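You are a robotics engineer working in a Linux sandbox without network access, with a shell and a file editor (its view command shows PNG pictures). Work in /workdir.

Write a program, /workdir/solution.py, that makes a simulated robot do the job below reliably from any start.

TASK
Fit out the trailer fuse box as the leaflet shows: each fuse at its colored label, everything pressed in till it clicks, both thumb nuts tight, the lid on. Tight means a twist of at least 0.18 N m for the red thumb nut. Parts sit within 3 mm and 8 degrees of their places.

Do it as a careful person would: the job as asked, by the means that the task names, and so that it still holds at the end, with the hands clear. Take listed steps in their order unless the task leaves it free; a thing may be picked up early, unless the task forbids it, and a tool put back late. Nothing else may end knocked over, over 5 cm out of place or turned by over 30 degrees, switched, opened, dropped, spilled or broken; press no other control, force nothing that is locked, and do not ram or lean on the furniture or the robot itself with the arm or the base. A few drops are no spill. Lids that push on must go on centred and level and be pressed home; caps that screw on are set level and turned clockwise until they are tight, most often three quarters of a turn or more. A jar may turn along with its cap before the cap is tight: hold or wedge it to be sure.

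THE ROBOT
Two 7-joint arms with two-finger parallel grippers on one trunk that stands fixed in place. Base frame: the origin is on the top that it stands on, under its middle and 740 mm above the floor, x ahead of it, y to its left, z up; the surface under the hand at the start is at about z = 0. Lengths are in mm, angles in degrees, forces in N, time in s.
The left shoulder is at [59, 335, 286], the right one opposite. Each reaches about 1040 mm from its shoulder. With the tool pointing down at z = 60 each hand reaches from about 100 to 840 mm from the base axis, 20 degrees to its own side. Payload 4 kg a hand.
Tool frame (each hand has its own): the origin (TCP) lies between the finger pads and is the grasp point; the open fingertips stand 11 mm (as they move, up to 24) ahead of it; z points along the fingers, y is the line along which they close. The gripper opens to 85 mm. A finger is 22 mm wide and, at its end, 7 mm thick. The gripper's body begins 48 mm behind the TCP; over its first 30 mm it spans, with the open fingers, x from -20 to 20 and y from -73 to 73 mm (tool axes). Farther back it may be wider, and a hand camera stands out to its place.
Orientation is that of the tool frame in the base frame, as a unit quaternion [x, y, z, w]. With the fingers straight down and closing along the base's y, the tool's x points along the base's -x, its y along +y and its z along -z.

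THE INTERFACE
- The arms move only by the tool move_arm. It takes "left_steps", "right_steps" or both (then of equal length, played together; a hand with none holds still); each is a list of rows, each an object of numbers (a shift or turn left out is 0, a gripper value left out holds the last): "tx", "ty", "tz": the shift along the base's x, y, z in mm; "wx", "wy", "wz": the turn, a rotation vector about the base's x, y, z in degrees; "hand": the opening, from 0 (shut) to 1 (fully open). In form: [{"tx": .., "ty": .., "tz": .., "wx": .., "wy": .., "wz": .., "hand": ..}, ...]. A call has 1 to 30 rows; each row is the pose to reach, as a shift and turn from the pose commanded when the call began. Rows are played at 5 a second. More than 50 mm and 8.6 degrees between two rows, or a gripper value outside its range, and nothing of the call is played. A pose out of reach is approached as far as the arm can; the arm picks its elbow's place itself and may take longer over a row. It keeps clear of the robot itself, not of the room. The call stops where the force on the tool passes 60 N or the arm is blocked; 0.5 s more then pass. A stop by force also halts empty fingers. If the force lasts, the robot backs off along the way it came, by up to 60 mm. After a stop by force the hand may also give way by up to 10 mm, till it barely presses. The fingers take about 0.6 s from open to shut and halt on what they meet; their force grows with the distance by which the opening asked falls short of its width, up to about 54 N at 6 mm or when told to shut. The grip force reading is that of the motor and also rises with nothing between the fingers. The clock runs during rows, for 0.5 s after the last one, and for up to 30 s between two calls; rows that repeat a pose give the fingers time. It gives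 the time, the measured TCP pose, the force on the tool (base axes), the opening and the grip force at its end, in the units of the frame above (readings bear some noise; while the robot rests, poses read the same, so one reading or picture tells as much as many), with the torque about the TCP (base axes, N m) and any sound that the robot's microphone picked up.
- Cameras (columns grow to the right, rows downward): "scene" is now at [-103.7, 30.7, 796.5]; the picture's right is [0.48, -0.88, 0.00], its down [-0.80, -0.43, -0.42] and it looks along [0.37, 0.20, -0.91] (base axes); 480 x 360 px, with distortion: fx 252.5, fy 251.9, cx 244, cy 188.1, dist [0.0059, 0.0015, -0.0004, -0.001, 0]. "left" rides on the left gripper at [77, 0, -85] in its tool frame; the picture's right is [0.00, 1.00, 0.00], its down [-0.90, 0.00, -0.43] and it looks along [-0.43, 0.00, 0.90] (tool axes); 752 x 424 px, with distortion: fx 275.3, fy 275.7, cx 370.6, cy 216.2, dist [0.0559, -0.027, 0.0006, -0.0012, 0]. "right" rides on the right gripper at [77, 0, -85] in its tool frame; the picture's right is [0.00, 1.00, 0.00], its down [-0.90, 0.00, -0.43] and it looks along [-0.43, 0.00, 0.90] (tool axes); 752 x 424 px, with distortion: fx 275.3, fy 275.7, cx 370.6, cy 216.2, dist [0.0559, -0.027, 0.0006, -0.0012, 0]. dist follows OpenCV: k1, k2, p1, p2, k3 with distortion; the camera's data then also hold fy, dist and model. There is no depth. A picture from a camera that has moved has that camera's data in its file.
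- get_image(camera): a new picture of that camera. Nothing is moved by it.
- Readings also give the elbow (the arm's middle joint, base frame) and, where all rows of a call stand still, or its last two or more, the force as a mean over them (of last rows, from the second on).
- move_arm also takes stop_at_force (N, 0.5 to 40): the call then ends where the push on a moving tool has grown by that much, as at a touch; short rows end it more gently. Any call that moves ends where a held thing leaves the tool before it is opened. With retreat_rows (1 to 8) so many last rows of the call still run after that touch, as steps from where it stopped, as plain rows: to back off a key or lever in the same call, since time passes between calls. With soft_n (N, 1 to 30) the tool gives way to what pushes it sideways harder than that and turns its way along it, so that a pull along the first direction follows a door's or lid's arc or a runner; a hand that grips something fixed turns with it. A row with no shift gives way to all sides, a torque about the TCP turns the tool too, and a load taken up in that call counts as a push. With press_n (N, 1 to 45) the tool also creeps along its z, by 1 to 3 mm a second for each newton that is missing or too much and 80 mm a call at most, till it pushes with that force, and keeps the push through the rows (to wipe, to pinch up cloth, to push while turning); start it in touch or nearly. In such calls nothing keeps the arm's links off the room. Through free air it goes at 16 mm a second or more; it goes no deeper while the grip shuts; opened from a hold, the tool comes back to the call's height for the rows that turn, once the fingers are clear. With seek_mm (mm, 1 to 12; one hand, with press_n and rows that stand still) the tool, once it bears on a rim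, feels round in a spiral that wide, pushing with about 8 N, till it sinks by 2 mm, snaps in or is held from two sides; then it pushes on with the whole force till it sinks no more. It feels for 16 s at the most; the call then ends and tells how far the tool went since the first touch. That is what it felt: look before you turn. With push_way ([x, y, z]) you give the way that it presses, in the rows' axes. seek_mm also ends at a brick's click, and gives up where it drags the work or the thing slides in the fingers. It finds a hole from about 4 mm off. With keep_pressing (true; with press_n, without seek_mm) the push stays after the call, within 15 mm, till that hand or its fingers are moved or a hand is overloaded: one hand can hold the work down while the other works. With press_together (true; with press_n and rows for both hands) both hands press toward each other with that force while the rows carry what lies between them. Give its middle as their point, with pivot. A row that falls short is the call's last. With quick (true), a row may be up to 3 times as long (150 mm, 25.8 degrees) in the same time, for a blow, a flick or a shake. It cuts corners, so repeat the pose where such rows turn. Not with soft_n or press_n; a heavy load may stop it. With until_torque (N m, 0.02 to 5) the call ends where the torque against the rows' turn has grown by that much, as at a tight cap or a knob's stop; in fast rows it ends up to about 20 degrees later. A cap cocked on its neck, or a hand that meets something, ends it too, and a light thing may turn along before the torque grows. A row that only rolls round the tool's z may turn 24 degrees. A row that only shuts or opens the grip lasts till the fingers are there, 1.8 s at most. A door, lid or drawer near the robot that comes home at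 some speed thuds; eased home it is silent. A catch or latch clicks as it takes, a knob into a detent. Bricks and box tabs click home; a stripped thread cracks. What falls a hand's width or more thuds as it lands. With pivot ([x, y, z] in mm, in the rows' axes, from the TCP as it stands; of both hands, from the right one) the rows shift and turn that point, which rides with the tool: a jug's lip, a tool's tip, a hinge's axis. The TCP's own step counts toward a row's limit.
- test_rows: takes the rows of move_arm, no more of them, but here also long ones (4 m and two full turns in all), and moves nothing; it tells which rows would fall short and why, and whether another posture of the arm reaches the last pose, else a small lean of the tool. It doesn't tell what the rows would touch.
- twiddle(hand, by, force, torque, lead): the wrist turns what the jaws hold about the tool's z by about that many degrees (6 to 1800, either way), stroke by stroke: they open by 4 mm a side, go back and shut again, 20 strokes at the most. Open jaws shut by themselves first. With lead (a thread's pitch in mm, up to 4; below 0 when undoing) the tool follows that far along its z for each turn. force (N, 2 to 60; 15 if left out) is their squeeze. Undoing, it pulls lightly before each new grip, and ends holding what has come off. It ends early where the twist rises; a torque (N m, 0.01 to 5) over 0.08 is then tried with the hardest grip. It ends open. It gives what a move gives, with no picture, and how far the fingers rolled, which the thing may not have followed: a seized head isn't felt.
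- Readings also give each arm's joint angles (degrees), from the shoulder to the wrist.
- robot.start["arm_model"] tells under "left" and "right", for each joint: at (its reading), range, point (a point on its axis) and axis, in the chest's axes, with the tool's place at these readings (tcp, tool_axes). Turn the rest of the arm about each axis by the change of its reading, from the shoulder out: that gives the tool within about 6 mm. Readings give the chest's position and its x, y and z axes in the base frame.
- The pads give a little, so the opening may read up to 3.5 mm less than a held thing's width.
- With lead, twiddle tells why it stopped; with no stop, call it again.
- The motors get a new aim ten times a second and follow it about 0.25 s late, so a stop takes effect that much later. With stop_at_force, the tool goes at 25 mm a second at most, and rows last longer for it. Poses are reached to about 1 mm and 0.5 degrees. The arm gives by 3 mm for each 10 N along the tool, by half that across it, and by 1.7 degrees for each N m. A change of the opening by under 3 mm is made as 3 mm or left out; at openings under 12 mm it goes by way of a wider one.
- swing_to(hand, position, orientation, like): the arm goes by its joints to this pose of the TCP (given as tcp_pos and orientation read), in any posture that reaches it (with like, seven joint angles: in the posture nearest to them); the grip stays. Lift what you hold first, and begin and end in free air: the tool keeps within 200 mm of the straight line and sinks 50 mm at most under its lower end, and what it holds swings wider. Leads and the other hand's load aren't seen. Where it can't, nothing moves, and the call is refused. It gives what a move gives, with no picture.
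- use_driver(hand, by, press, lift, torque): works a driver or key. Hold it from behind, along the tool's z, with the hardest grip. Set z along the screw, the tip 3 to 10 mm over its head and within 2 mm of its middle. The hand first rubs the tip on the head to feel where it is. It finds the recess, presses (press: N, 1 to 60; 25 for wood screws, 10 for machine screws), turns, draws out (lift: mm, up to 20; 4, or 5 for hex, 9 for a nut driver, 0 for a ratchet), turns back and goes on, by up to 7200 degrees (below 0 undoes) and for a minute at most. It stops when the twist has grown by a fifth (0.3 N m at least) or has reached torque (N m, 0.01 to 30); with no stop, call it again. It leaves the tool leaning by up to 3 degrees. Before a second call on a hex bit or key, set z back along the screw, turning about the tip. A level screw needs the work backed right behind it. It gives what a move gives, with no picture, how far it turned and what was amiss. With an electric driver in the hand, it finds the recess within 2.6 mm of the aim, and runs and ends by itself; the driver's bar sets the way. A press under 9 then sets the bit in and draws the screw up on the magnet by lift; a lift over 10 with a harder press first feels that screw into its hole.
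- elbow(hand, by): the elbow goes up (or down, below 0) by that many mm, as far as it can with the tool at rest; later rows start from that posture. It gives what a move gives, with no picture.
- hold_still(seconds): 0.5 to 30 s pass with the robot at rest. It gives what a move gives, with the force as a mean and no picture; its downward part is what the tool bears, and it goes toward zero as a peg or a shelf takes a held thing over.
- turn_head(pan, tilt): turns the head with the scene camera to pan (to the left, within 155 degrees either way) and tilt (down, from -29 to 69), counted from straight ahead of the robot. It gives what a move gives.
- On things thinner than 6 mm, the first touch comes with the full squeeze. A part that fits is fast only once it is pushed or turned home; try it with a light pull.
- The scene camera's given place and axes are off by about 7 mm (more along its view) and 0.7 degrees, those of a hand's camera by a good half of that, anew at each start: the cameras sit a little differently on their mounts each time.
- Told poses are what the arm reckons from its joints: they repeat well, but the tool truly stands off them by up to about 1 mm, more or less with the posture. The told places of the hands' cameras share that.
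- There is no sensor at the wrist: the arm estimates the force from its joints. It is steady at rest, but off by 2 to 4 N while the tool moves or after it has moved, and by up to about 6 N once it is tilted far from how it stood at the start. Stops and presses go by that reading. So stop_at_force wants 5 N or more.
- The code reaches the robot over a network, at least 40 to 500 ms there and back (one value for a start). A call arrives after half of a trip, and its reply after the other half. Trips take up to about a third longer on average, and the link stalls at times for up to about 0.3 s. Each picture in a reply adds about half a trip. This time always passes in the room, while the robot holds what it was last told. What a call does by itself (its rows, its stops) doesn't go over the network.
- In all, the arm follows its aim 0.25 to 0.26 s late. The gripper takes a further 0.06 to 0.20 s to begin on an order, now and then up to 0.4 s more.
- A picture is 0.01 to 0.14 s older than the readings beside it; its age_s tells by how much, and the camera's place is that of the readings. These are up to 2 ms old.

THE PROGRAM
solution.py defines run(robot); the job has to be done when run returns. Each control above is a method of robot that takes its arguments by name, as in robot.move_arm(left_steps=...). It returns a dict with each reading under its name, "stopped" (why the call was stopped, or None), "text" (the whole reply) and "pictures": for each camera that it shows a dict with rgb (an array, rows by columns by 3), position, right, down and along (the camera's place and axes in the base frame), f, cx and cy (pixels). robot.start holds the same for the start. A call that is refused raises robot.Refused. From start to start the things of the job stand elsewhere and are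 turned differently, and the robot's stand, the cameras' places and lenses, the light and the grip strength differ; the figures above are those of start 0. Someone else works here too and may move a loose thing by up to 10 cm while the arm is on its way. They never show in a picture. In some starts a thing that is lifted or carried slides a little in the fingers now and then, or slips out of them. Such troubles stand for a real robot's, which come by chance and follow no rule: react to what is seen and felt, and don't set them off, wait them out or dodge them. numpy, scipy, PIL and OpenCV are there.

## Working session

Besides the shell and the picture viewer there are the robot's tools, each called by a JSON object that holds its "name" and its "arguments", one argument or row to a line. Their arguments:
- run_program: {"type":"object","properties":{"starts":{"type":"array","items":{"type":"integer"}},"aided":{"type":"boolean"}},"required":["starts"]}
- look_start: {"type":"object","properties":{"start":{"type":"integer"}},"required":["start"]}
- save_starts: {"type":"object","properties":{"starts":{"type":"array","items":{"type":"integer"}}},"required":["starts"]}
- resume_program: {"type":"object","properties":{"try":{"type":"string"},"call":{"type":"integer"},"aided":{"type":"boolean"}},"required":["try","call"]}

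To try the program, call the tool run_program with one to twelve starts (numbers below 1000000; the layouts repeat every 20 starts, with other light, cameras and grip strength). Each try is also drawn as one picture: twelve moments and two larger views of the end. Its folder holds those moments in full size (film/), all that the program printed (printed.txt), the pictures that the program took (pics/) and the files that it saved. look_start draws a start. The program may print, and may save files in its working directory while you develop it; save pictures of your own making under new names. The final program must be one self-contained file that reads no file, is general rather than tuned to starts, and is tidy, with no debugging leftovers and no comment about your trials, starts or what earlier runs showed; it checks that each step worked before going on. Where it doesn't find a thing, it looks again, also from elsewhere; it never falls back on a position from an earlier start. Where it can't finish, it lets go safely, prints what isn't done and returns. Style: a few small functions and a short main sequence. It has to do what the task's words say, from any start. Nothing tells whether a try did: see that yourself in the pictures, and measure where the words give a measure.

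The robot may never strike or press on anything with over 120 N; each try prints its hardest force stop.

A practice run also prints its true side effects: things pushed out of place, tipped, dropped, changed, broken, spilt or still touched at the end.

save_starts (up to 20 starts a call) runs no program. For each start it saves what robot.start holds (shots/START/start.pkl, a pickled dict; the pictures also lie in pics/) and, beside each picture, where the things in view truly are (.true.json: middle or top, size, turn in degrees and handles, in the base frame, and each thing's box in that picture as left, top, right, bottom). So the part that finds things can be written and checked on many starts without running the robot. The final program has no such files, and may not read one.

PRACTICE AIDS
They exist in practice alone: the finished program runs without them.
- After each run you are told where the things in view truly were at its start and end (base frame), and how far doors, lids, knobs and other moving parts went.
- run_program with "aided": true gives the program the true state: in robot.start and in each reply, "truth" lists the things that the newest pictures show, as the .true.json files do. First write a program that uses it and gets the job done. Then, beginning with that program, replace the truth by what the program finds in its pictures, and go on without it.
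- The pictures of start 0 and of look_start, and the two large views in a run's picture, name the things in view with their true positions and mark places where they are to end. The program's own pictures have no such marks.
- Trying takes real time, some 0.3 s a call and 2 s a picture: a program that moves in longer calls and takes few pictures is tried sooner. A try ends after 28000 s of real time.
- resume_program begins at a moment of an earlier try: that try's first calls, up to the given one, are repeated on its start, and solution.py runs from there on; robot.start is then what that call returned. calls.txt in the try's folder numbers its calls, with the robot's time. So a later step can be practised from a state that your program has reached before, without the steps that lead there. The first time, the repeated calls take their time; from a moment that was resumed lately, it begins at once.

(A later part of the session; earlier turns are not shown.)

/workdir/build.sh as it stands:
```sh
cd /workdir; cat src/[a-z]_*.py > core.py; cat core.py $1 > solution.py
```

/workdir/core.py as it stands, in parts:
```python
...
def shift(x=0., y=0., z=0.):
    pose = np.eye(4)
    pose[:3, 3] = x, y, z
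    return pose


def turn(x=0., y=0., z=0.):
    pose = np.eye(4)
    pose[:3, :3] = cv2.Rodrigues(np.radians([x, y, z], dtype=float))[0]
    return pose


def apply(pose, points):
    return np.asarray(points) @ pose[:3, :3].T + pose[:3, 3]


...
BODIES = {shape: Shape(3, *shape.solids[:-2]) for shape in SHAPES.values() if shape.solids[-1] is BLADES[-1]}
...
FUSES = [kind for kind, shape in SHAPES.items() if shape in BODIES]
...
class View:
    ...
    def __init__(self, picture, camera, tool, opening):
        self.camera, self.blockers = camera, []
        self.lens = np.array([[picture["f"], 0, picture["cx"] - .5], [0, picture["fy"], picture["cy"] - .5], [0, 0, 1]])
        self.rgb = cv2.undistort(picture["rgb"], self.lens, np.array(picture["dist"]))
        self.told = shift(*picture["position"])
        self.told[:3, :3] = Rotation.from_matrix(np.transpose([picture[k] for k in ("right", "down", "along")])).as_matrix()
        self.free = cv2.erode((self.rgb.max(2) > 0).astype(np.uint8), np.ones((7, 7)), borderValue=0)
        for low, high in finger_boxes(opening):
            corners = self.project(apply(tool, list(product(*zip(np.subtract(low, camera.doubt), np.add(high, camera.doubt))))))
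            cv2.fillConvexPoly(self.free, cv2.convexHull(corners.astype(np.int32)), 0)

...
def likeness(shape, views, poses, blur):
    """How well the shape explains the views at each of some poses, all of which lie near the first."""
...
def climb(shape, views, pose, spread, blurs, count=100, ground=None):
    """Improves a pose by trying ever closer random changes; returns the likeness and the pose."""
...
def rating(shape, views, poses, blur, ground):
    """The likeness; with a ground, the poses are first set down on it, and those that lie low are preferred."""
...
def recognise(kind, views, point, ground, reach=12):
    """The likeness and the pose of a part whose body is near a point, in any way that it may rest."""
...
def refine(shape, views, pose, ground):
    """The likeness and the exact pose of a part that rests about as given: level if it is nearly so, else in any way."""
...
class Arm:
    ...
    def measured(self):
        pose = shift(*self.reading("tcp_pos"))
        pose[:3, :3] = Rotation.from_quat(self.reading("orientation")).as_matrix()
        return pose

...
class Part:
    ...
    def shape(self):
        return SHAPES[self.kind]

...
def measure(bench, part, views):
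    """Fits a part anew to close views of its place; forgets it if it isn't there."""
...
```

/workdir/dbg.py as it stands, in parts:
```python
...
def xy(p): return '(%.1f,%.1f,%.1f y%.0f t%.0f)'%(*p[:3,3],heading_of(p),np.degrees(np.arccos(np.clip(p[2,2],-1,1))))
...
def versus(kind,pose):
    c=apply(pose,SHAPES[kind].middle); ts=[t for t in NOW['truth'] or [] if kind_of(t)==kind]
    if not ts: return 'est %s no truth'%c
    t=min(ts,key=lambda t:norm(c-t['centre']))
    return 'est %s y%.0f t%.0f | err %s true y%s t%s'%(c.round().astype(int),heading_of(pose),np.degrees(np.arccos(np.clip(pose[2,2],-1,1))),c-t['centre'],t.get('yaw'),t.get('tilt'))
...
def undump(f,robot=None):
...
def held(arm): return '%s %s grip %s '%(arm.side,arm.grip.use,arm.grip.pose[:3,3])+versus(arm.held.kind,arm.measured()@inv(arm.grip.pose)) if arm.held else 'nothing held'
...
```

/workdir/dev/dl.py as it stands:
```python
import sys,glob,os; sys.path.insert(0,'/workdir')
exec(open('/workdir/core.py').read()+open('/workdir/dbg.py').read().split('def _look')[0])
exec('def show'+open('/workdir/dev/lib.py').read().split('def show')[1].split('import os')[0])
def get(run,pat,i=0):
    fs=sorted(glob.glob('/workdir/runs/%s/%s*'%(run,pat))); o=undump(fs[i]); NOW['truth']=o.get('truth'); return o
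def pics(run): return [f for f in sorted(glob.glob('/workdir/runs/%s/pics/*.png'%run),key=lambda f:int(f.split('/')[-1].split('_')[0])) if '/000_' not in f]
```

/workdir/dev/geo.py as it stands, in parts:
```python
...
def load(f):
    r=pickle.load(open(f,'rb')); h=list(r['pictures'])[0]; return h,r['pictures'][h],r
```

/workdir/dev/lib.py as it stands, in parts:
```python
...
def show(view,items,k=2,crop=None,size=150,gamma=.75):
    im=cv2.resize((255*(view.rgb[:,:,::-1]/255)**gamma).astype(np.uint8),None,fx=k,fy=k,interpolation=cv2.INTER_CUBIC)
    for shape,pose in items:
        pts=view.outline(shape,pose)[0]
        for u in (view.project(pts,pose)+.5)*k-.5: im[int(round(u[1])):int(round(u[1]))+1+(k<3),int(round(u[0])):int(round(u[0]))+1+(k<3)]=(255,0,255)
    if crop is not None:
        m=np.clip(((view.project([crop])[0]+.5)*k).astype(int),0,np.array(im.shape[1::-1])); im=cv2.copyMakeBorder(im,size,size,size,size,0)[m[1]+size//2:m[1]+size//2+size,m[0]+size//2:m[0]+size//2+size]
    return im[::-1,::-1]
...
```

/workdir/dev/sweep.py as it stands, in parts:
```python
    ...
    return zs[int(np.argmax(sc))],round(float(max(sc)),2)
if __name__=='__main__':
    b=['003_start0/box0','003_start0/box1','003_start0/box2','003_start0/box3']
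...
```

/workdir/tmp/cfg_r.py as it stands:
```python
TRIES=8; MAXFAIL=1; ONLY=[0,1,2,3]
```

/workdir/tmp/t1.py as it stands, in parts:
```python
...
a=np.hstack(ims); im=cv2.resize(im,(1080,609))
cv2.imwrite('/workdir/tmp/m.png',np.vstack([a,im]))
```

```bash
cd /workdir && cat > tmp/ends.py <<'E'
import sys,glob,cv2,numpy as np
ims=[]
for r in sorted(glob.glob('/workdir/runs/%s*'%sys.argv[1])):
    f=sorted(glob.glob(r+'/film/*.png'))[-1]; im=cv2.imread(f); h,w=im.shape[:2]
    im=cv2.resize(im[int(h*.25):int(h*.8),int(w*.22):int(w*.78)],(400,300),interpolation=cv2.INTER_CUBIC); cv2.putText(im,r.split('start')[-1],(4,18),0,.6,(0,255,255),2); ims.append(im)
while len(ims)%4: ims.append(ims[0]*0)
cv2.imwrite('/workdir/tmp/m.png',np.vstack([np.hstack(ims[i:i+4]) for i in range(0,len(ims),4)]))
E
python tmp/ends.py 048; ls runs/048_start203/pics | wc -l
```

```text
378
```

View /workdir/tmp/m.png

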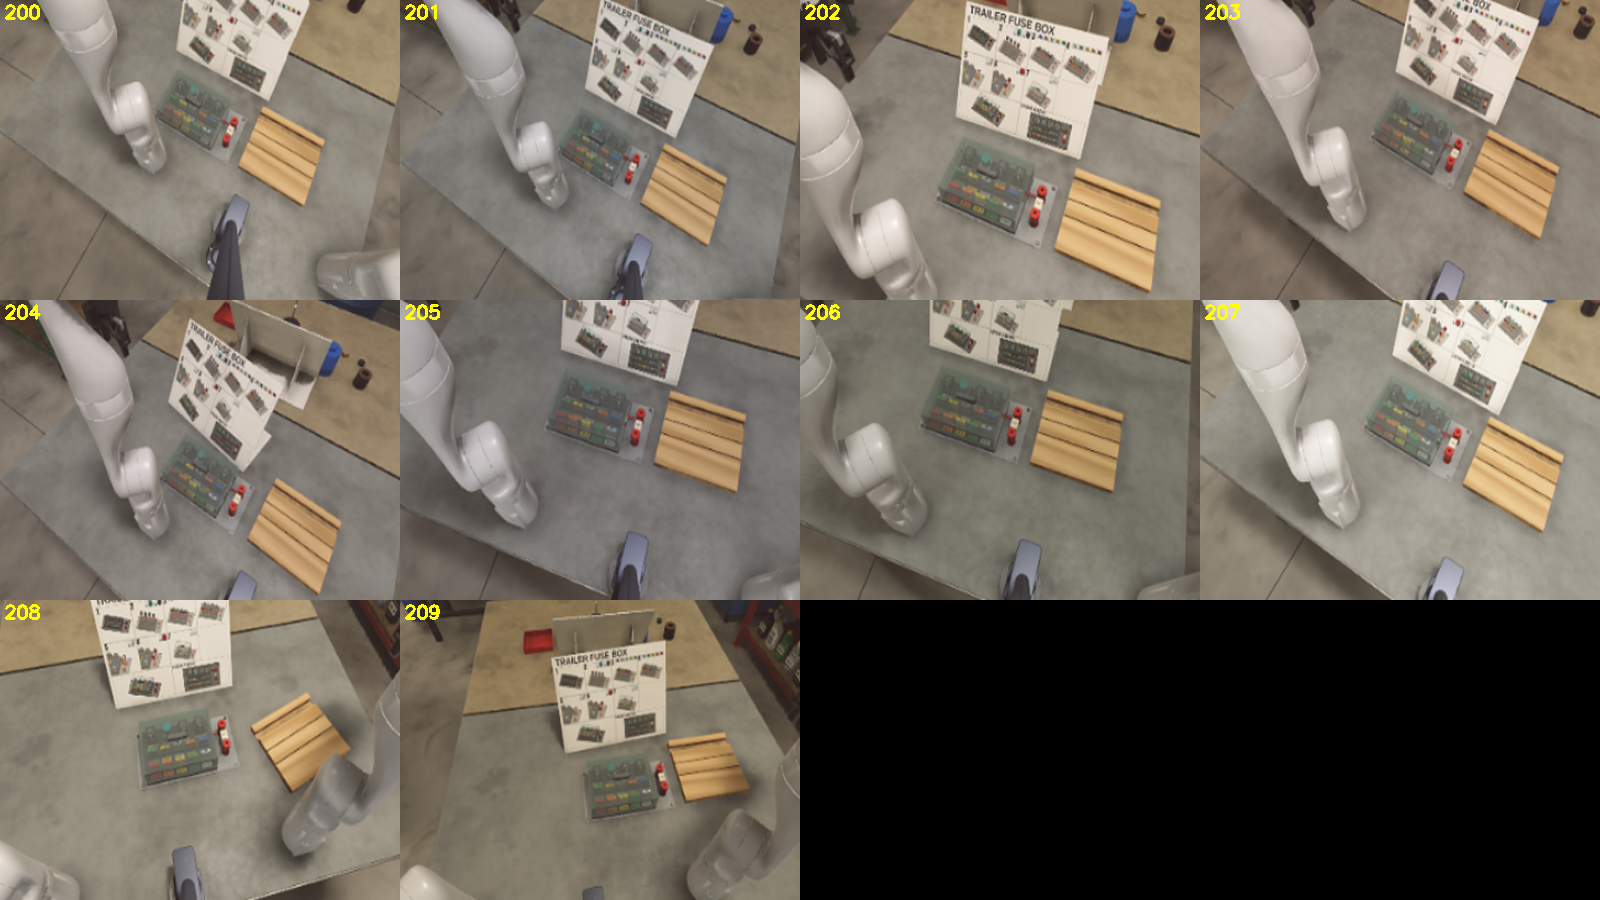

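```bash
cd /workdir && cat > tmp/boxv.py <<'E'
import sys,glob,cv2,json,numpy as np
def pics(r): return sorted([f for f in glob.glob(r+'/pics/*.png') if 'scene' not in f],key=lambda f:int(f.split('/')[-1].split('_')[0]))
def proj(f,P):
    c=json.load(open(f[:-4]+'.json')); R=np.array([c['right'],c['down'],c['along']]); q=(np.array(P,float)-c['position'])@R.T
    return np.c_[c['cx']+c['f']*q[:,0]/q[:,2],c['cy']+c['f']*q[:,1]/q[:,2]],q[:,2]
def top(f,x,y,hx=90,hy=185,z=45,k=2):
    g=np.mgrid[hx:-hx:-1/k,hy:-hy:-1/k]; P=np.c_[g[0].ravel()+x,g[1].ravel()+y,0*g[0].ravel()+z]; u,d=proj(f,P); u[d<10]=-9
    im=cv2.remap(cv2.imread(f),u.reshape(*g[0].shape,2).astype(np.float32),None,cv2.INTER_CUBIC); cv2.putText(im,f.split('start')[-1].replace('/pics/',' ')[:-4],(4,16),0,.5,(0,255,255),1); return im
def mont(ims,n):
    while len(ims)%n: ims.append(ims[0]*0)
    cv2.imwrite('/workdir/tmp/m.png',np.vstack([np.hstack(ims[i:i+n]) for i in range(0,len(ims),n)]))
if __name__=='__main__':
    ims=[]
    for s,x,y in ((201,250,270),(203,350,270),(204,250,270)):
        ok=[f for f in pics('/workdir/runs/048_start%d'%s) for u,d in [proj(f,[(x+a,y+b,40) for a in (-60,60) for b in (-100,100)])] if (d>0).all() and (abs(u-(376,212))<(376,212)).all()]
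        ims+=[top(f,x,y-30,k=1.4) for f in ok[-3:]]
    mont(ims,3)
E
python tmp/boxv.py
```

```text
(no output)
```

View /workdir/tmp/m.png

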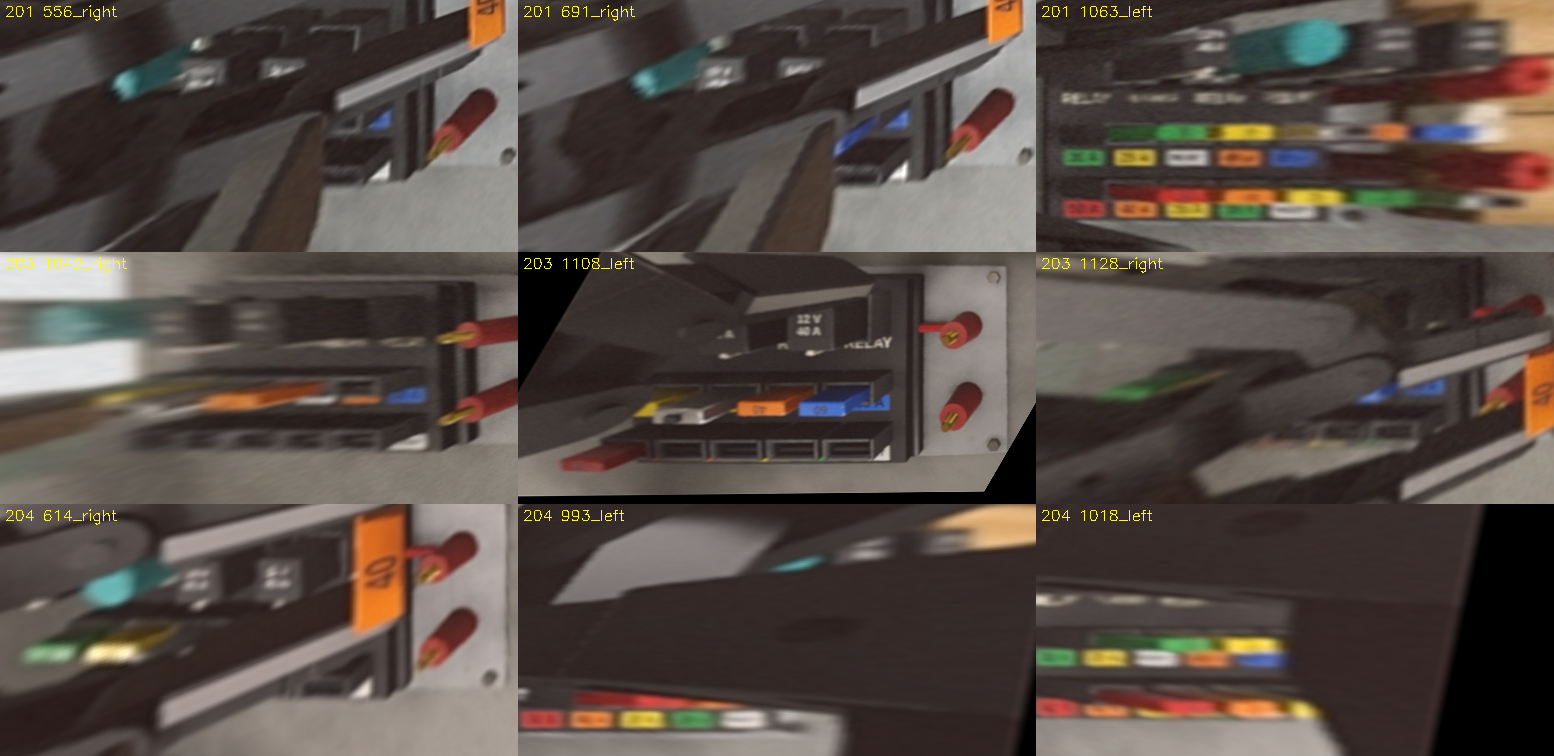

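```bash
cd /workdir && cat > tmp/t7.py <<'E'
exec(open('/workdir/tmp/boxv.py').read().split("if __name__")[0])
ims=[]
for s,P in ((203,(303,310,50)),(204,(244,190,50))):
    ok=[(f,u[0]) for f in pics('/workdir/runs/048_start%d'%s) for u,d in [proj(f,[P])] if (d>0).all() and (abs(u-(376,212))<(370,205)).all()]
    for f,u in ok[-5:]:
        im=cv2.copyMakeBorder(cv2.imread(f),75,75,75,75,0); x,y=u.astype(int); im=cv2.resize(im[y:y+150,x:x+150],None,fx=2,fy=2,interpolation=cv2.INTER_CUBIC)
        cv2.circle(im,(150,150),4,(255,0,255),1); cv2.putText(im,'%d '%s+f.split('/')[-1][:-4],(4,16),0,.5,(0,255,255),1); ims.append(im)
mont(ims,5)
E
python tmp/t7.py
```

```text
(no output)
```

View /workdir/tmp/m.png

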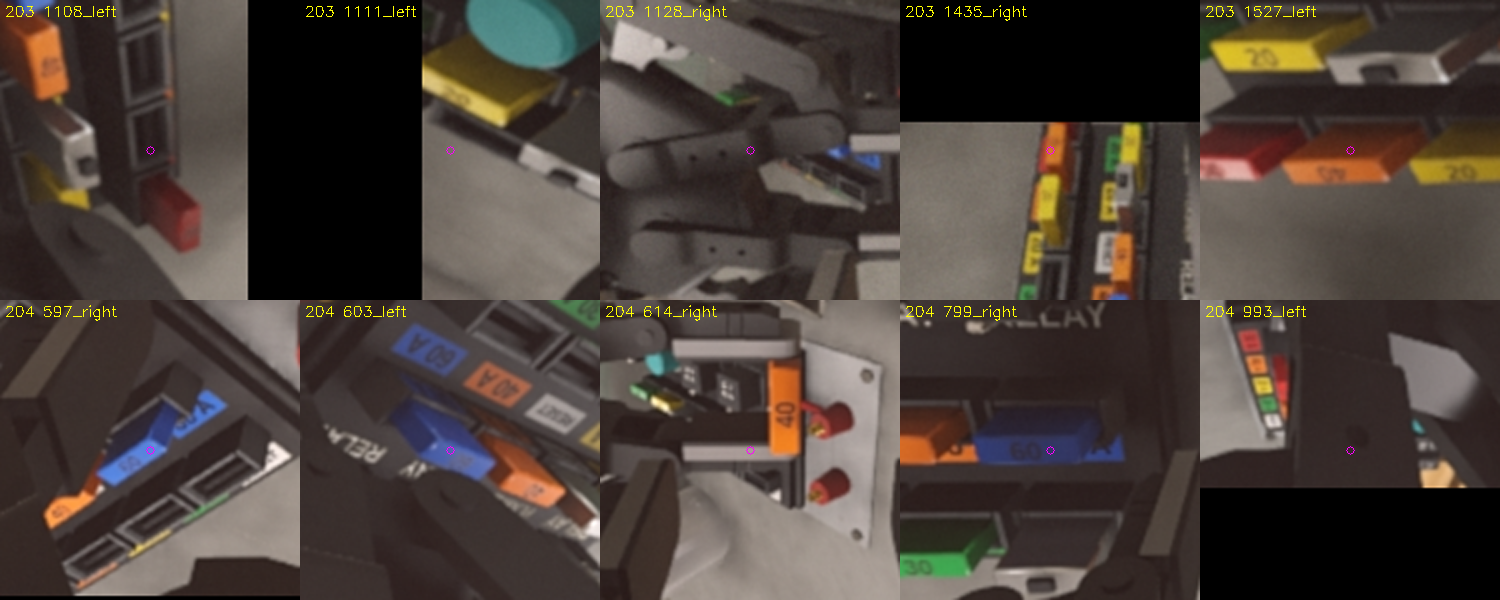

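```bash
cd /workdir && cat > tmp/t8.py <<'E'
exec(open('/workdir/tmp/boxv.py').read().split("if __name__")[0])
r='/workdir/runs/'+sys.argv[1]; a,b=map(int,sys.argv[2:4]); fs=[f for f in pics(r) if a<=int(f.split('/')[-1].split('_')[0])<=b]
if len(sys.argv)<5:
    for f in fs:
        c=json.load(open(f[:-4]+'.json')); print(f.split('/')[-1][:-4],np.round(c['position']).astype(int).tolist(),end='; ')
else:
    ims=[]
    for f in fs[::int(sys.argv[4])][:20]:
        im=cv2.resize(cv2.imread(f),(376,212),interpolation=cv2.INTER_AREA); cv2.putText(im,f.split('/')[-1][:-4],(4,16),0,.5,(0,255,255),1); ims.append(im)
    mont(ims,4)
E
python tmp/t8.py 048_start205 100 420
```

```text
107_right [248, -81, 196]; 110_right [179, 109, 196]; 114_right [105, -25, 196]; 118_right [159, 81, 163]; 129_left [489, 129, 256]; 130_right [410, -114, 155]; 175_left [299, -49, 196]; 178_left [299, -252, 196]; 181_left [124, -151, 195]; 185_left [201, -231, 163]; 200_left [118, -162, 314]; 203_left [292, -264, 313]; 206_left [293, -60, 314]; 209_left [275, -155, 195]; 212_left [186, -310, 196]; 216_left [48, -195, 195]; 218_left [91, -213, 164]; 247_left [331, 73, 464]; 250_left [330, 227, 464]; 253_left [330, 526, 464]; 257_left [331, 373, 464]; 262_right [330, -73, 464]; 265_right [330, -226, 465]; 268_right [330, -526, 465]; 272_right [330, -373, 464]; 277_left [74, -72, 196]; 281_left [281, -147, 195]; 284_left [250, 29, 195]; 287_left [197, -163, 163]; 302_left [261, 34, 313]; 305_left [262, -168, 314]; 308_left [86, -67, 313]; 310_left [68, -45, 195]; 314_left [274, -120, 196]; 317_left [243, 56, 195]; 319_left [250, -4, 164]; 346_left [537, 255, 195]; 349_left [476, 357, 196]; 353_left [331, 73, 464]; 356_left [331, 227, 463]; 359_left [330, 527, 464]; 362_left [331, 374, 463]; 367_right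 [330, -73, 464]; 371_right [330, -226, 464]; 374_right [330, -527, 465]; 377_right [330, -373, 464]; 382_left [97, -152, 196]; 386_left [296, -117, 196]; 389_left [208, 38, 196]; 392_left [209, -166, 162]; 402_left [410, 114, 154]; 403_right [488, -131, 259]; 414_right [473, 247, 192]; 
```

```bash
cd /workdir && python tmp/t8.py 048_start205 175 346 1; sed -n 185,246p runs/048_start205/calls.txt | awk '{printf "%s %s %s; ",$1,$2,substr($4,1,4)}'
```

```text
185 454.7 get_; 186 455.8 move; 187 458.6 move; 188 460.0 move; 189 461.0 move; 190 463.3 move; 191 468.4 swin; 192 471.3 move; 193 472.1 swin; 194 472.9 swin; 195 473.9 move; 196 474.7 move; 197 476.9 move; 198 479.6 swin; 199 481.5 move; 200 484.1 move; 201 485.3 move; 202 486.3 move; 203 517.1 swin; 204 518.3 move; 205 519.3 move; 206 520.1 swin; 207 550.9 move; 208 555.0 swin; 209 556.6 move; 210 556.7 get_; 211 566.6 swin; 212 567.4 move; 213 567.5 get_; 214 571.3 swin; 215 572.1 move; 216 572.2 get_; 217 582.2 swin; 218 583.0 move; 219 583.1 get_; 220 586.7 swin; 221 587.5 move; 222 591.8 swin; 223 592.6 move; 224 592.7 get_; 225 602.6 swin; 226 603.4 move; 227 603.5 get_; 228 607.3 swin; 229 608.1 move; 230 608.2 get_; 231 618.2 swin; 232 619.0 move; 233 619.1 get_; 234 622.7 swin; 235 623.5 move; 236 644.4 swin; 237 645.2 move; 238 645.3 get_; 239 652.9 swin; 240 653.7 move; 241 653.8 get_; 242 659.6 swin; 243 660.4 move; 244 660.5 get_; 245 670.5 swin; 246 672.0 move; 
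```

View /workdir/tmp/m.png

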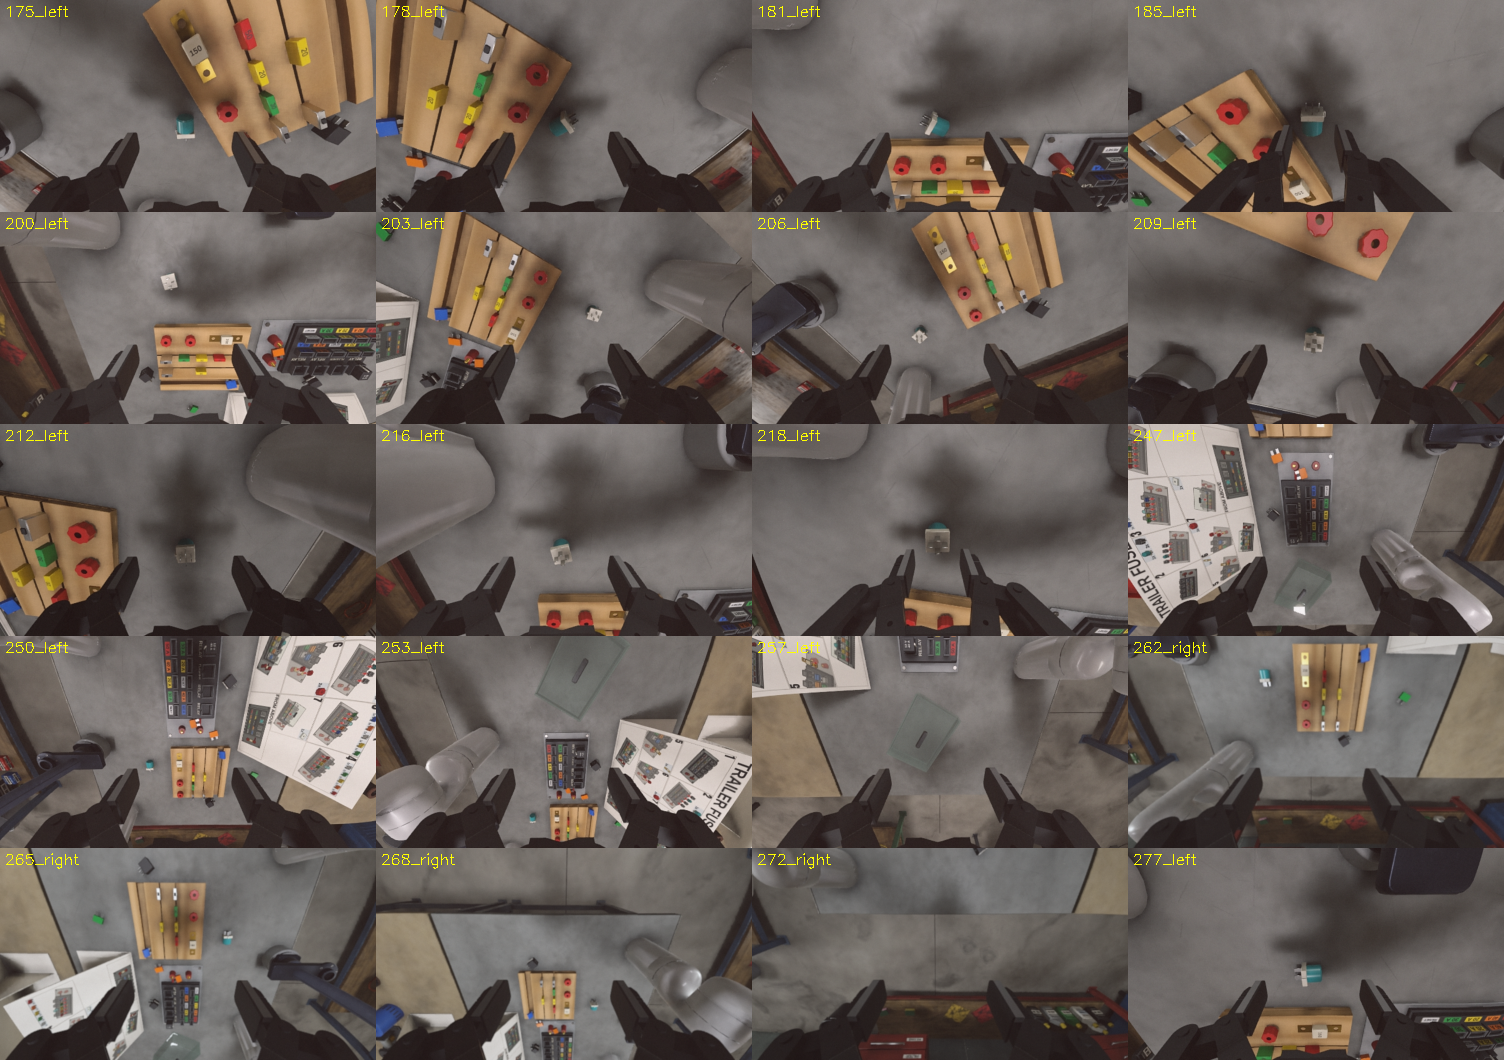

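```bash
cd /workdir && cp solution.py old/solution_048.py && echo "TRIES=8; MAXFAIL=1; ONLY=list(range(9)); PEEK=False" > tmp/cfg_r.py && sh build.sh "dbg.py tmp/cfg_r.py"
```

```text
(no output)
```

{"name": "run_program", "arguments": {
  "starts": [205,203],
  "aided": true
}}

```text
start 205: the program ran to its end; ended at 1069 s after 546 calls; force stops 0; side effects: none; picture: runs/049_start205/film.png
truly, at the start (base frame, mm): main fuse middle [307.0, -60.0, 29.0], turned 0.0 degrees; green blade fuse middle [360.0, -166.0, 27.0], turned -90.0 degrees; yellow blade fuse middle [405.0, -120.0, 27.0], turned -90.0 degrees; circuit breaker middle [405.0, -212.0, 32.0], turned -90.0 degrees; orange blade fuse middle [364.0, 92.0, 12.0], turned -74.0 degrees; blue blade fuse middle [463.0, -27.0, 21.0], turned 97.0 degrees; red blade fuse middle [360.0, -74.0, 27.0], turned -90.0 degrees; orange blade fuse middle [434.0, 45.0, 9.0], turned -163.0 degrees; yellow blade fuse middle [360.0, -120.0, 27.0], turned -90.0 degrees; green blade fuse middle [610.0, -139.0, 5.0], turned 154.0 degrees; circuit breaker middle [360.0, -212.0, 32.0], turned -90.0 degrees; plug-in relay middle [443.0, -276.0, 14.0], turned 22.0 degrees; turn signal flasher middle [237.0, -155.0, 14.0], turned 62.0 degrees; plug-in relay middle [467.0, 215.0, 14.0], turned -61.0 degrees; plug-in relay middle [444.0, 126.0, 17.0], turned 0.0 degrees; red thumb nut middle [307.0, -150.0, 32.0], turned -90.0 degrees
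truly, at the end (base frame, mm): main fuse middle [308.0, -61.0, 29.0], turned -1.0 degrees; green blade fuse middle [344.0, 300.0, 40.0], turned 90.0 degrees; yellow blade fuse middle [405.0, -121.0, 27.0], turned -91.0 degrees; circuit breaker middle [404.0, -213.0, 32.0], turned -91.0 degrees; orange blade fuse middle [364.0, 92.0, 12.0], turned -74.0 degrees; blue blade fuse middle [344.0, 140.0, 40.0], turned 90.0 degrees; red blade fuse middle [361.0, -75.0, 27.0], turned -91.0 degrees; orange blade fuse middle [344.0, 180.0, 40.0], turned 90.0 degrees; yellow blade fuse middle [344.0, 260.0, 41.0], turned 90.0 degrees; green blade fuse middle [610.0, -139.0, 5.0], turned 154.0 degrees; circuit breaker middle [344.0, 220.0, 45.0], turned -90.0 degrees; plug-in relay middle [395.0, 142.0, 43.0], turned -90.0 degrees; turn signal flasher middle [396.0, 246.0, 45.0], turned -91.0 degrees; plug-in relay middle [396.0, 194.0, 43.0], turned -90.0 degrees; plug-in relay middle [396.0, 298.0, 43.0], turned -90.0 degrees; red thumb nut middle [307.0, -151.0, 32.0], turned -91.0 degrees

start 203: the program ran to its end; ended at 2504 s after 1040 calls; force stops 0; side effects: wj blade is still touched; picture: runs/049_start203/film.png
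truly, at the start (base frame, mm): main fuse middle [307.0, -10.0, 29.0], turned 0.0 degrees; green blade fuse middle [360.0, -116.0, 27.0], turned -90.0 degrees; yellow blade fuse middle [405.0, -70.0, 27.0], turned -90.0 degrees; circuit breaker middle [405.0, -162.0, 32.0], turned -90.0 degrees; orange blade fuse middle [389.0, 77.0, 7.0], turned 43.0 degrees; blue blade fuse middle [462.0, -45.0, 20.0], turned 90.0 degrees; red blade fuse middle [360.0, -24.0, 27.0], turned -90.0 degrees; orange blade fuse middle [487.0, 141.0, 5.0], turned 67.0 degrees; yellow blade fuse middle [360.0, -70.0, 27.0], turned -90.0 degrees; green blade fuse middle [640.0, -43.0, 5.0], turned 15.0 degrees; circuit breaker middle [360.0, -162.0, 32.0], turned -90.0 degrees; plug-in relay middle [254.0, -66.0, 14.0], turned 66.0 degrees; turn signal flasher middle [214.0, 47.0, 14.0], turned 115.0 degrees; plug-in relay middle [397.0, -243.0, 14.0], turned -29.0 degrees; plug-in relay middle [303.0, 89.0, 18.0], turned -93.0 degrees; red thumb nut middle [307.0, -100.0, 32.0], turned -90.0 degrees
truly, at the end (base frame, mm): main fuse middle [307.0, -10.0, 29.0], turned 0.0 degrees; green blade fuse middle [344.0, 350.0, 40.0], turned 90.0 degrees; yellow blade fuse middle [405.0, -70.0, 27.0], turned -90.0 degrees; circuit breaker middle [405.0, -162.0, 32.0], turned -90.0 degrees; orange blade fuse middle [344.0, 230.0, 40.0], turned 90.0 degrees; blue blade fuse middle [204.0, 1.0, 100.0], turned 1.0 degrees; red blade fuse middle [360.0, -24.0, 27.0], turned -90.0 degrees; orange blade fuse middle [487.0, 141.0, 5.0], turned 67.0 degrees; yellow blade fuse middle [344.0, 310.0, 40.0], turned 90.0 degrees; green blade fuse middle [640.0, -43.0, 5.0], turned 15.0 degrees; circuit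 breaker middle [344.0, 270.0, 45.0], turned -90.0 degrees; plug-in relay middle [396.0, 244.0, 43.0], turned -90.0 degrees; turn signal flasher middle [396.0, 296.0, 45.0], turned -89.0 degrees; plug-in relay middle [396.0, 348.0, 43.0], turned -90.0 degrees; plug-in relay middle [396.0, 192.0, 43.0], turned -90.0 degrees; red thumb nut middle [307.0, -100.0, 32.0], turned -90.0 degrees
blue at (-6, -80): it doesn't click
blue at (-6, -80): no blue is to be found
blue at (-6, -80): it isn't where it should be
blue at (-6, -80): no blue is to be found
blue at (-6, -80): there is no room to lay it down
blue at (-6, -80): there is no room to lay it down
blue at (-6, -80): there is no room to lay it down
blue at (-6, -80): there is no room to lay it down
Not done: blue at (-6, -80)
```

```bash
cd /workdir && cp old/solution_048.py solution.py; ./ev 049
```

```text
== 049_start203 END call 1040 clock 2504.2 cpu 194
1 flasher #170 n20 True [0.5 0.1 0.5] F [-0.2 -0.1 32.6] 
2 relay #255 n26 True [0.4 -0.2 -1.9] F [-0.4 2.7 49.5] 
3 relay #318 n25 True [0.4 0.3 -1.1] F [1.1 -1.1 25.3] 
4 green #355 n21 True [0.6 0.7 -0.5] F [-0.3 1.6 38.2] 
5 yellow #387 n18 True [0.5 -0.1 0.1] F [2.2 -0.4 30.1] 
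6 breaker #418 n15 True [-0.4 0.1 0.1] F [-0.8 -1.7 7.3] 
7 orange #496 n19 True [0.5 0.2 1.4] F [-0.4 0.7 35.1] 
8 blue #572 n39 False [0. -0. -3.] F [-2.4 -3.8 52.7] 
8 blue > push_home 
8 blue #595 n14 False [-0. 0.1 12.6] F [-1. -1.2 23.4] 
      4 8 blue > survey 
8 blue ! pick it isn't where it should be
      4 8 blue > survey 
      5 8 blue ! set_down there is no room to lay it down
== 049_start205 END call 546 clock 1068.9 cpu 111
1 flasher #195 n21 True [-1. 0.2 0. ] F [-3.2 0.2 19.2] 
2 relay #262 n28 True [0.5 0.1 3.6] F [0.4 -2.4 38.8] 
3 relay #315 n17 True [-1.2 0. 0.4] F [-2.6 -0.1 21.2] 
4 green #345 n16 True [-0.4 -0.4 0.1] F [-4.2 1.1 24.3] 
5 yellow #374 n15 True [-0.1 0.1 1.1] F [-3.4 -0.2 20.3] 
6 breaker #407 n17 True [-0.1 0.6 0.1] F [0.6 1.3 11. ] 
7 orange #465 n22 True [-0.5 1.3 -0.6] F [-3.3 5.3 42.8] 
8 blue #542 n18 True [-0.3 -0.1 -1.5] F [-3.3 0.5 23.8] 
```

```bash
cd /workdir; W=175 ./lg 049_start203 8 8 "^STEP\| ! \|< measure\|< plan_[a-z]* \|< pick\|< check\|< press\|> set_down\|> push_home\|> survey\|HEARD\|< recognise\|> hand_over" | uniq -c | cut -c6- | head -70
```

```text
 1 STEP 8 blue at (-6, -80) call 498 clock 1085.4 cpu 106
 1  < recognise ('blue', '0.41', '(473.2,-45.5,31.0 y-1 t130)')
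 1  < measure ('blue', True, 'est [470 -46 28] y-1 t130 | err [8.7 -0.6 9.1] true y90.0 t47')
 1  < plan_pick ('left', 'hand over', (45.0), '(459.2,-45.4,43.7 y1 t140)')
 1  < pick left hand over grip [-19.1 0. 2. ] est [469 -45 78] y-1 t130 | err [8.3 0.2 8.6] true y90.0 t47
 1  > hand_over 
 1  < check_hold left hand over grip [-24.2 -0.5 9.1] est [410 -16 131] y-90 t38 | err [0.2 8. -12.5] true y-180.0 t131
 1  < press #572 n39 False [0. -0. -3.] F [-2.4 -3.8 52.7] 
 1  > push_home 
 1  < press #595 n14 False [-0. 0.1 12.6] F [-1. -1.2 23.4] 
 1  > set_down 
 1  < plan_pick ('right', 'fit', 25, '(190.0,0.0,44.0 y60 t180)')
 1  < recognise ('blue', '0.18', '(183.7,-8.6,14.9 y151 t89)')
 1  < measure ('blue', False, 'est [190 0 16] y-30 t0 | err [0. 0. -8.5] true y-120.0 t180')
 1  < recognise ('blue', '0.16', '(187.5,5.0,14.2 y-18 t83)')
 1  > survey 
 1  < recognise ('blue', '0.22', '(192.5,2.3,11.6 y-31 t50)')
 1  < recognise ('blue', '0.19', '(188.6,4.7,14.0 y-22 t89)')
 1  < measure ('blue', False, 'est [191 -1 14] y-31 t50 | err [1.3 -0.9 -10.5] true y-120.0 t180')
 1  < recognise ('blue', '0.17', '(192.2,3.2,13.1 y-35 t94)')
 1  > survey 
 1  < recognise ('blue', '0.25', '(184.2,-4.8,13.9 y131 t84)')
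 1  < recognise ('blue', '0.20', '(193.4,-1.2,10.1 y-50 t92)')
 1  < measure ('blue', False, 'est [188 -2 14] y131 t84 | err [-2.3 -1.9 -10.7] true y-120.0 t180')
 1  < recognise ('blue', '0.15', '(184.6,-9.8,15.3 y147 t92)')
 1  > survey 
 1  < recognise ('blue', '0.36', '(187.5,-7.8,17.0 y148 t96)')
 1  < recognise ('blue', '0.13', '(192.2,-1.0,14.5 y-50 t90)')
 1  < measure ('blue', False, 'est [190 -4 17] y148 t96 | err [-0.2 -3.9 -8.4] true y-120.0 t180')
 1  < recognise ('blue', '0.14', '(185.5,-8.6,15.1 y149 t87)')
 1  > survey 
 1  < recognise ('blue', '0.28', '(182.8,-5.2,6.1 y143 t89)')
 1  < recognise ('blue', '0.20', '(186.3,-9.6,11.7 y155 t98)')
 1  < measure ('blue', True, 'est [188 -6 11] y155 t98 | err [-1.9 -5.5 -13.9] true y-120.0 t180')
 1  < plan_pick None
 1  < plan_shift ('left', 'shift', (9.0), (25.0), '(191.1,-2.6,26.6 y-116 t171)')
 1  ! confirm it isn't where it should be
 1  ! pick it isn't where it should be
 1  < recognise ('blue', '0.18', '(193.4,-0.3,14.5 y-43 t90)')
 1  < measure ('blue', False, 'est [188 -6 11] y155 t98 | err [-1.9 -5.5 -13.9] true y-120.0 t180')
 1  < recognise ('blue', '0.20', '(192.9,-1.0,11.6 y-49 t93)')
 1  > survey 
 1  < recognise ('blue', '0.25', '(183.9,-6.2,6.4 y146 t78)')
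 1  < recognise ('blue', '0.15', '(185.2,-7.9,14.5 y147 t90)')
 1  < measure ('blue', False, 'est [186 -3 7] y146 t78 | err [-3.5 -2.7 -17.6] true y-120.0 t180')
 1  < recognise ('blue', '0.15', '(185.2,-7.9,14.5 y147 t90)')
 1  > survey 
 1  < recognise ('blue', '0.22', '(192.7,-1.9,12.7 y-46 t83)')
 1  < recognise ('blue', '0.15', '(191.1,3.5,15.1 y-33 t100)')
 1  < measure ('blue', False, 'est [190 -5 13] y-46 t83 | err [-0.4 -5. -11.8] true y-120.0 t180')
 1  < recognise ('blue', '0.15', '(187.5,3.3,13.3 y-16 t93)')
 1  > survey 
 1  < recognise ('blue', '0.34', '(187.2,-9.0,17.0 y150 t100)')
 1  < recognise ('blue', '0.17', '(186.4,-8.8,14.8 y150 t87)')
 1  < measure ('blue', False, 'est [189 -5 16] y150 t100 | err [-0.7 -5.1 -8.8] true y-120.0 t180')
 1  < recognise ('blue', '0.17', '(186.4,-8.8,14.8 y150 t87)')
 1  > survey 
 1  < recognise ('blue', '0.23', '(184.4,-6.6,7.5 y149 t78)')
 1  < recognise ('blue', '0.19', '(192.6,-1.0,10.8 y-47 t93)')
 1  < measure ('blue', True, 'est [189 -4 11] y-47 t93 | err [-0.7 -4.1 -14.5] true y-120.0 t180')
 1  < plan_pick None
 1  < plan_shift ('left', 'shift', (9.0), (25.0), '(184.3,-9.0,26.6 y-137 t177)')
 1  < pick left shift grip [0. 16.4 10.8] est [191 -3 61] y-43 t93 | err [1. 1.9 -6.1] true y-134.0 t180
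 1  > set_down 
 1  < plan_pick ('left', 'fit', 25, '(190.0,0.0,44.0 y-0 t180)')
 1  < recognise ('blue', '0.43', '(210.8,-0.6,14.5 y-91 t90)')
 1  < measure ('blue', True, 'est [206 -1 15] y-91 t90 | err [0.3 -0.5 -0.5] true y0.0 t90')
 1  < plan_pick None
 1  < plan_shift ('left', 'shift', (9.0), (25.0), '(200.3,-0.4,31.0 y-1 t180)')
 1  < pick left shift grip [-0. 16.3 10.5] est [206 0 66] y-89 t90 | err [0.4 0.5 -0.3] true y98.0 t90
```

```bash
cd /workdir && cat > tmp/t9.py <<'E'
exec(open('/workdir/dev/dl.py').read())
f=[f for f in sorted(glob.glob('/workdir/runs/049_start203/a_05*measure.pk'))][0]; print(f)
o=undump(f); b,part,views=o['args']; sh=part.shape
s,pose=recognise('blue',views,part.middle,b.ground); print(s,xy(pose))
flip=pose@shift(z=21)@turn(y=180)
print('flip',likeness(sh,views,flip[None],1), xy(flip), 'lift',end=' ')
p=flip[None].copy(); r=rating(sh,views,p,1,b.ground); print(p[0,2,3]-flip[2,3],r)
s2,p2=refine(sh,views,flip,b.ground); print(s2,xy(p2),apply(p2,sh.middle))
print('body',likeness(BODIES[sh],views,pose[None],1),likeness(BODIES[sh],views,p2[None],1))
mont([show(v,[(sh,q)],4,part.middle,360,.7) for q in (pose,p2) for v in views],3)
E
python tmp/t9.py; grep -h "< measure" runs/0[34]*/log.txt | grep -E "'(red|orange|yellow|green|blue|breaker)', True" | sed -E 's/.* t([0-9]+) \|.* t([0-9]+|None).*/\1 \2/' | awk '{print int($1/10+.5)*10, int($2/10+.5)*10}' | sort -n | uniq -c | awk '{printf "%s x (est %s true %s); ",$1,$2,$3}'
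```

```text
/workdir/runs/049_start203/a_0507_measure.pk
0.4063032039486012 (473.2,-45.5,31.0 y-1 t130)
flip [0.4] (457.0,-45.8,17.5 y179 t50) lift 12.385075466835772 [-0.2]
0.4462017267853315 (457.5,-45.0,16.5 y-179 t49) [460.9 -45.1  19.4]
body [0.7] [0.7]
1 x (est 10 true 0); 2 x (est 40 true 50); 7 x (est 50 true 50); 2 x (est 80 true 80); 1 x (est 90 true 100); 2 x (est 90 true 180); 70 x (est 90 true 90); 6 x (est 100 true 100); 1 x (est 100 true 180); 1 x (est 130 true 50); 
```

View /workdir/tmp/m.png

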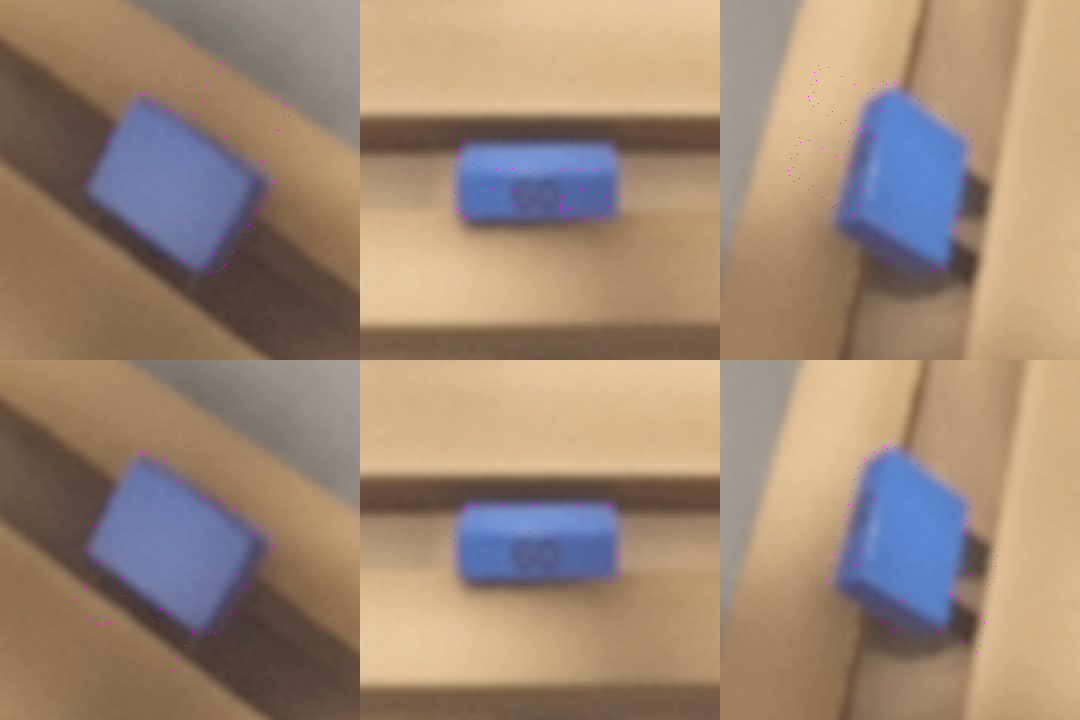

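```bash
cd /workdir && cat > tmp/t10.py <<'E'
exec(open('/workdir/dev/dl.py').read())
mode=sys.argv[1]; out=[]
runs=sorted(glob.glob('/workdir/runs/041_*')+glob.glob('/workdir/runs/049_*')+glob.glob('/workdir/runs/036_*'))
for run in runs:
    for f in sorted(glob.glob(run+'/a_*%s.pk'%mode)):
        o=undump(f); NOW['truth']=o['truth']
        if mode=='measure':
            b,part,views=o['args']
            if part.kind not in FUSES or '049_start203' in f and int(f[-15:-11])>520: continue
            sh=part.shape; s,pose=recognise(part.kind,views,part.middle,b.ground)
            if s<.2: continue
            s2,p2=refine(sh,views,pose@shift(z=sh.solids[0].top)@turn(y=180),b.ground); kind=part.kind
        else:
            arm,views=o['args']; kind=arm.held.kind
            if kind not in FUSES: continue
            sh=arm.held.shape; pose=arm.carried; axes=np.kron(np.eye(2),arm.measured()[:3,:3].T)
            (s,pose),(s2,p2)=[climb(sh,views,q,np.diag((2,.4,2,0,5,0))@axes,(3,2,2,1,1,1)) for q in (pose,pose@shift(z=sh.solids[0].top)@turn(y=180))]
        out.append((round(s-s2,2),f[14:-11],kind,round(s,2),versus(kind,pose).split('|')[-1]))
out.sort(); print(mode,len(out),np.percentile([o[0] for o in out],(10,50,90)).tolist())
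for o in out[:9]: print(*o)
E
export OMP_NUM_THREADS=1; (timeout 570 python tmp/t10.py measure > tmp/o1 2>&1 & timeout 570 python tmp/t10.py check_hold > tmp/o2 2>&1; wait); cat tmp/o1 tmp/o2 | cut -c1-160
```

```text
bash:  8360 Killed                     timeout 570 python tmp/t10.py check_hold > tmp/o2 2>&1
bash:  8359 Killed                     timeout 570 python tmp/t10.py measure > tmp/o1 2>&1
```

```bash
cd /workdir && sed -i "s/        o=undump(f); NOW/        ARR.clear(); o=undump(f); NOW/" tmp/t10.py && export OMP_NUM_THREADS=1; (timeout 570 python tmp/t10.py measure > tmp/o1 2>&1 & timeout 570 python tmp/t10.py check_hold > tmp/o2 2>&1; wait); cat tmp/o1 tmp/o2 | cut -c1-160
```

```text
measure 79 [0.09, 0.27, 0.35200000000000004]
-0.04 049_start203/a_0507 blue 0.41  err [ 8.7 -0.6  9.1] true y90.0 t47
0.06 036_start17/a_0624 yellow 0.38  err [-1.6  1.1  1.8] true y-89.0 t47
0.06 041_start30/a_0730 yellow 0.37  err [-0.1  0.   0.2] true y90.0 t47
0.06 041_start37/a_0693 yellow 0.37  err [0.8 0.2 0.2] true y-89.0 t47
0.07 036_start15/a_0935 yellow 0.37  err [-1.3  0.3 -0.9] true y-92.0 t0
0.07 036_start3/a_0733 blue 0.45  err [ 0.2 -0.6  1.9] true y90.0 t47
0.07 041_start28/a_0739 yellow 0.42  err [-1.1 -0.5  0.5] true y-73.0 t47
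0.09 041_start25/a_0569 blue 0.43  err [ 0.1 -0.5 -0.6] true y97.0 t48
0.09 041_start29/a_0798 green 0.44  err [-1.   0.9  0.1] true y90.0 t47
check_hold 46 [0.11499999999999999, 0.2, 0.27]
-0.06 049_start203/a_0522_ch blue 0.17  err [-0.3  9.1 -8.7] true y-180.0 t131
0.04 041_start25/a_0527_ch orange 0.33  err [ 0.6 -0.3 -0.2] true y-180.0 t45
0.09 041_start27/a_0819_ch orange 0.1  err [0.  1.8 0.3] true y-180.0 t45
0.1 036_start17/a_0660_ch yellow 0.45  err [-0.4  0.2 -0.7] true y-180.0 t45
0.11 041_start37/a_0635_ch orange 0.45  err [-0.1  0.3 -2.4] true y0.0 t45
0.12 036_start15/a_0889_ch orange 0.09  err [-0.3  2.9 -0.1] true y-180.0 t45
0.12 036_start3/a_0770_ch blue 0.45  err [-1.3 -1.7 -0.6] true y0.0 t45
0.12 041_start27/a_0969_ch orange 0.13  err [-0.2  1.6 -0.1] true y-180.0 t45
0.13 041_start28/a_0775_ch yellow 0.39  err [-0.2  0.3 -2.5] true y-180.0 t45
```

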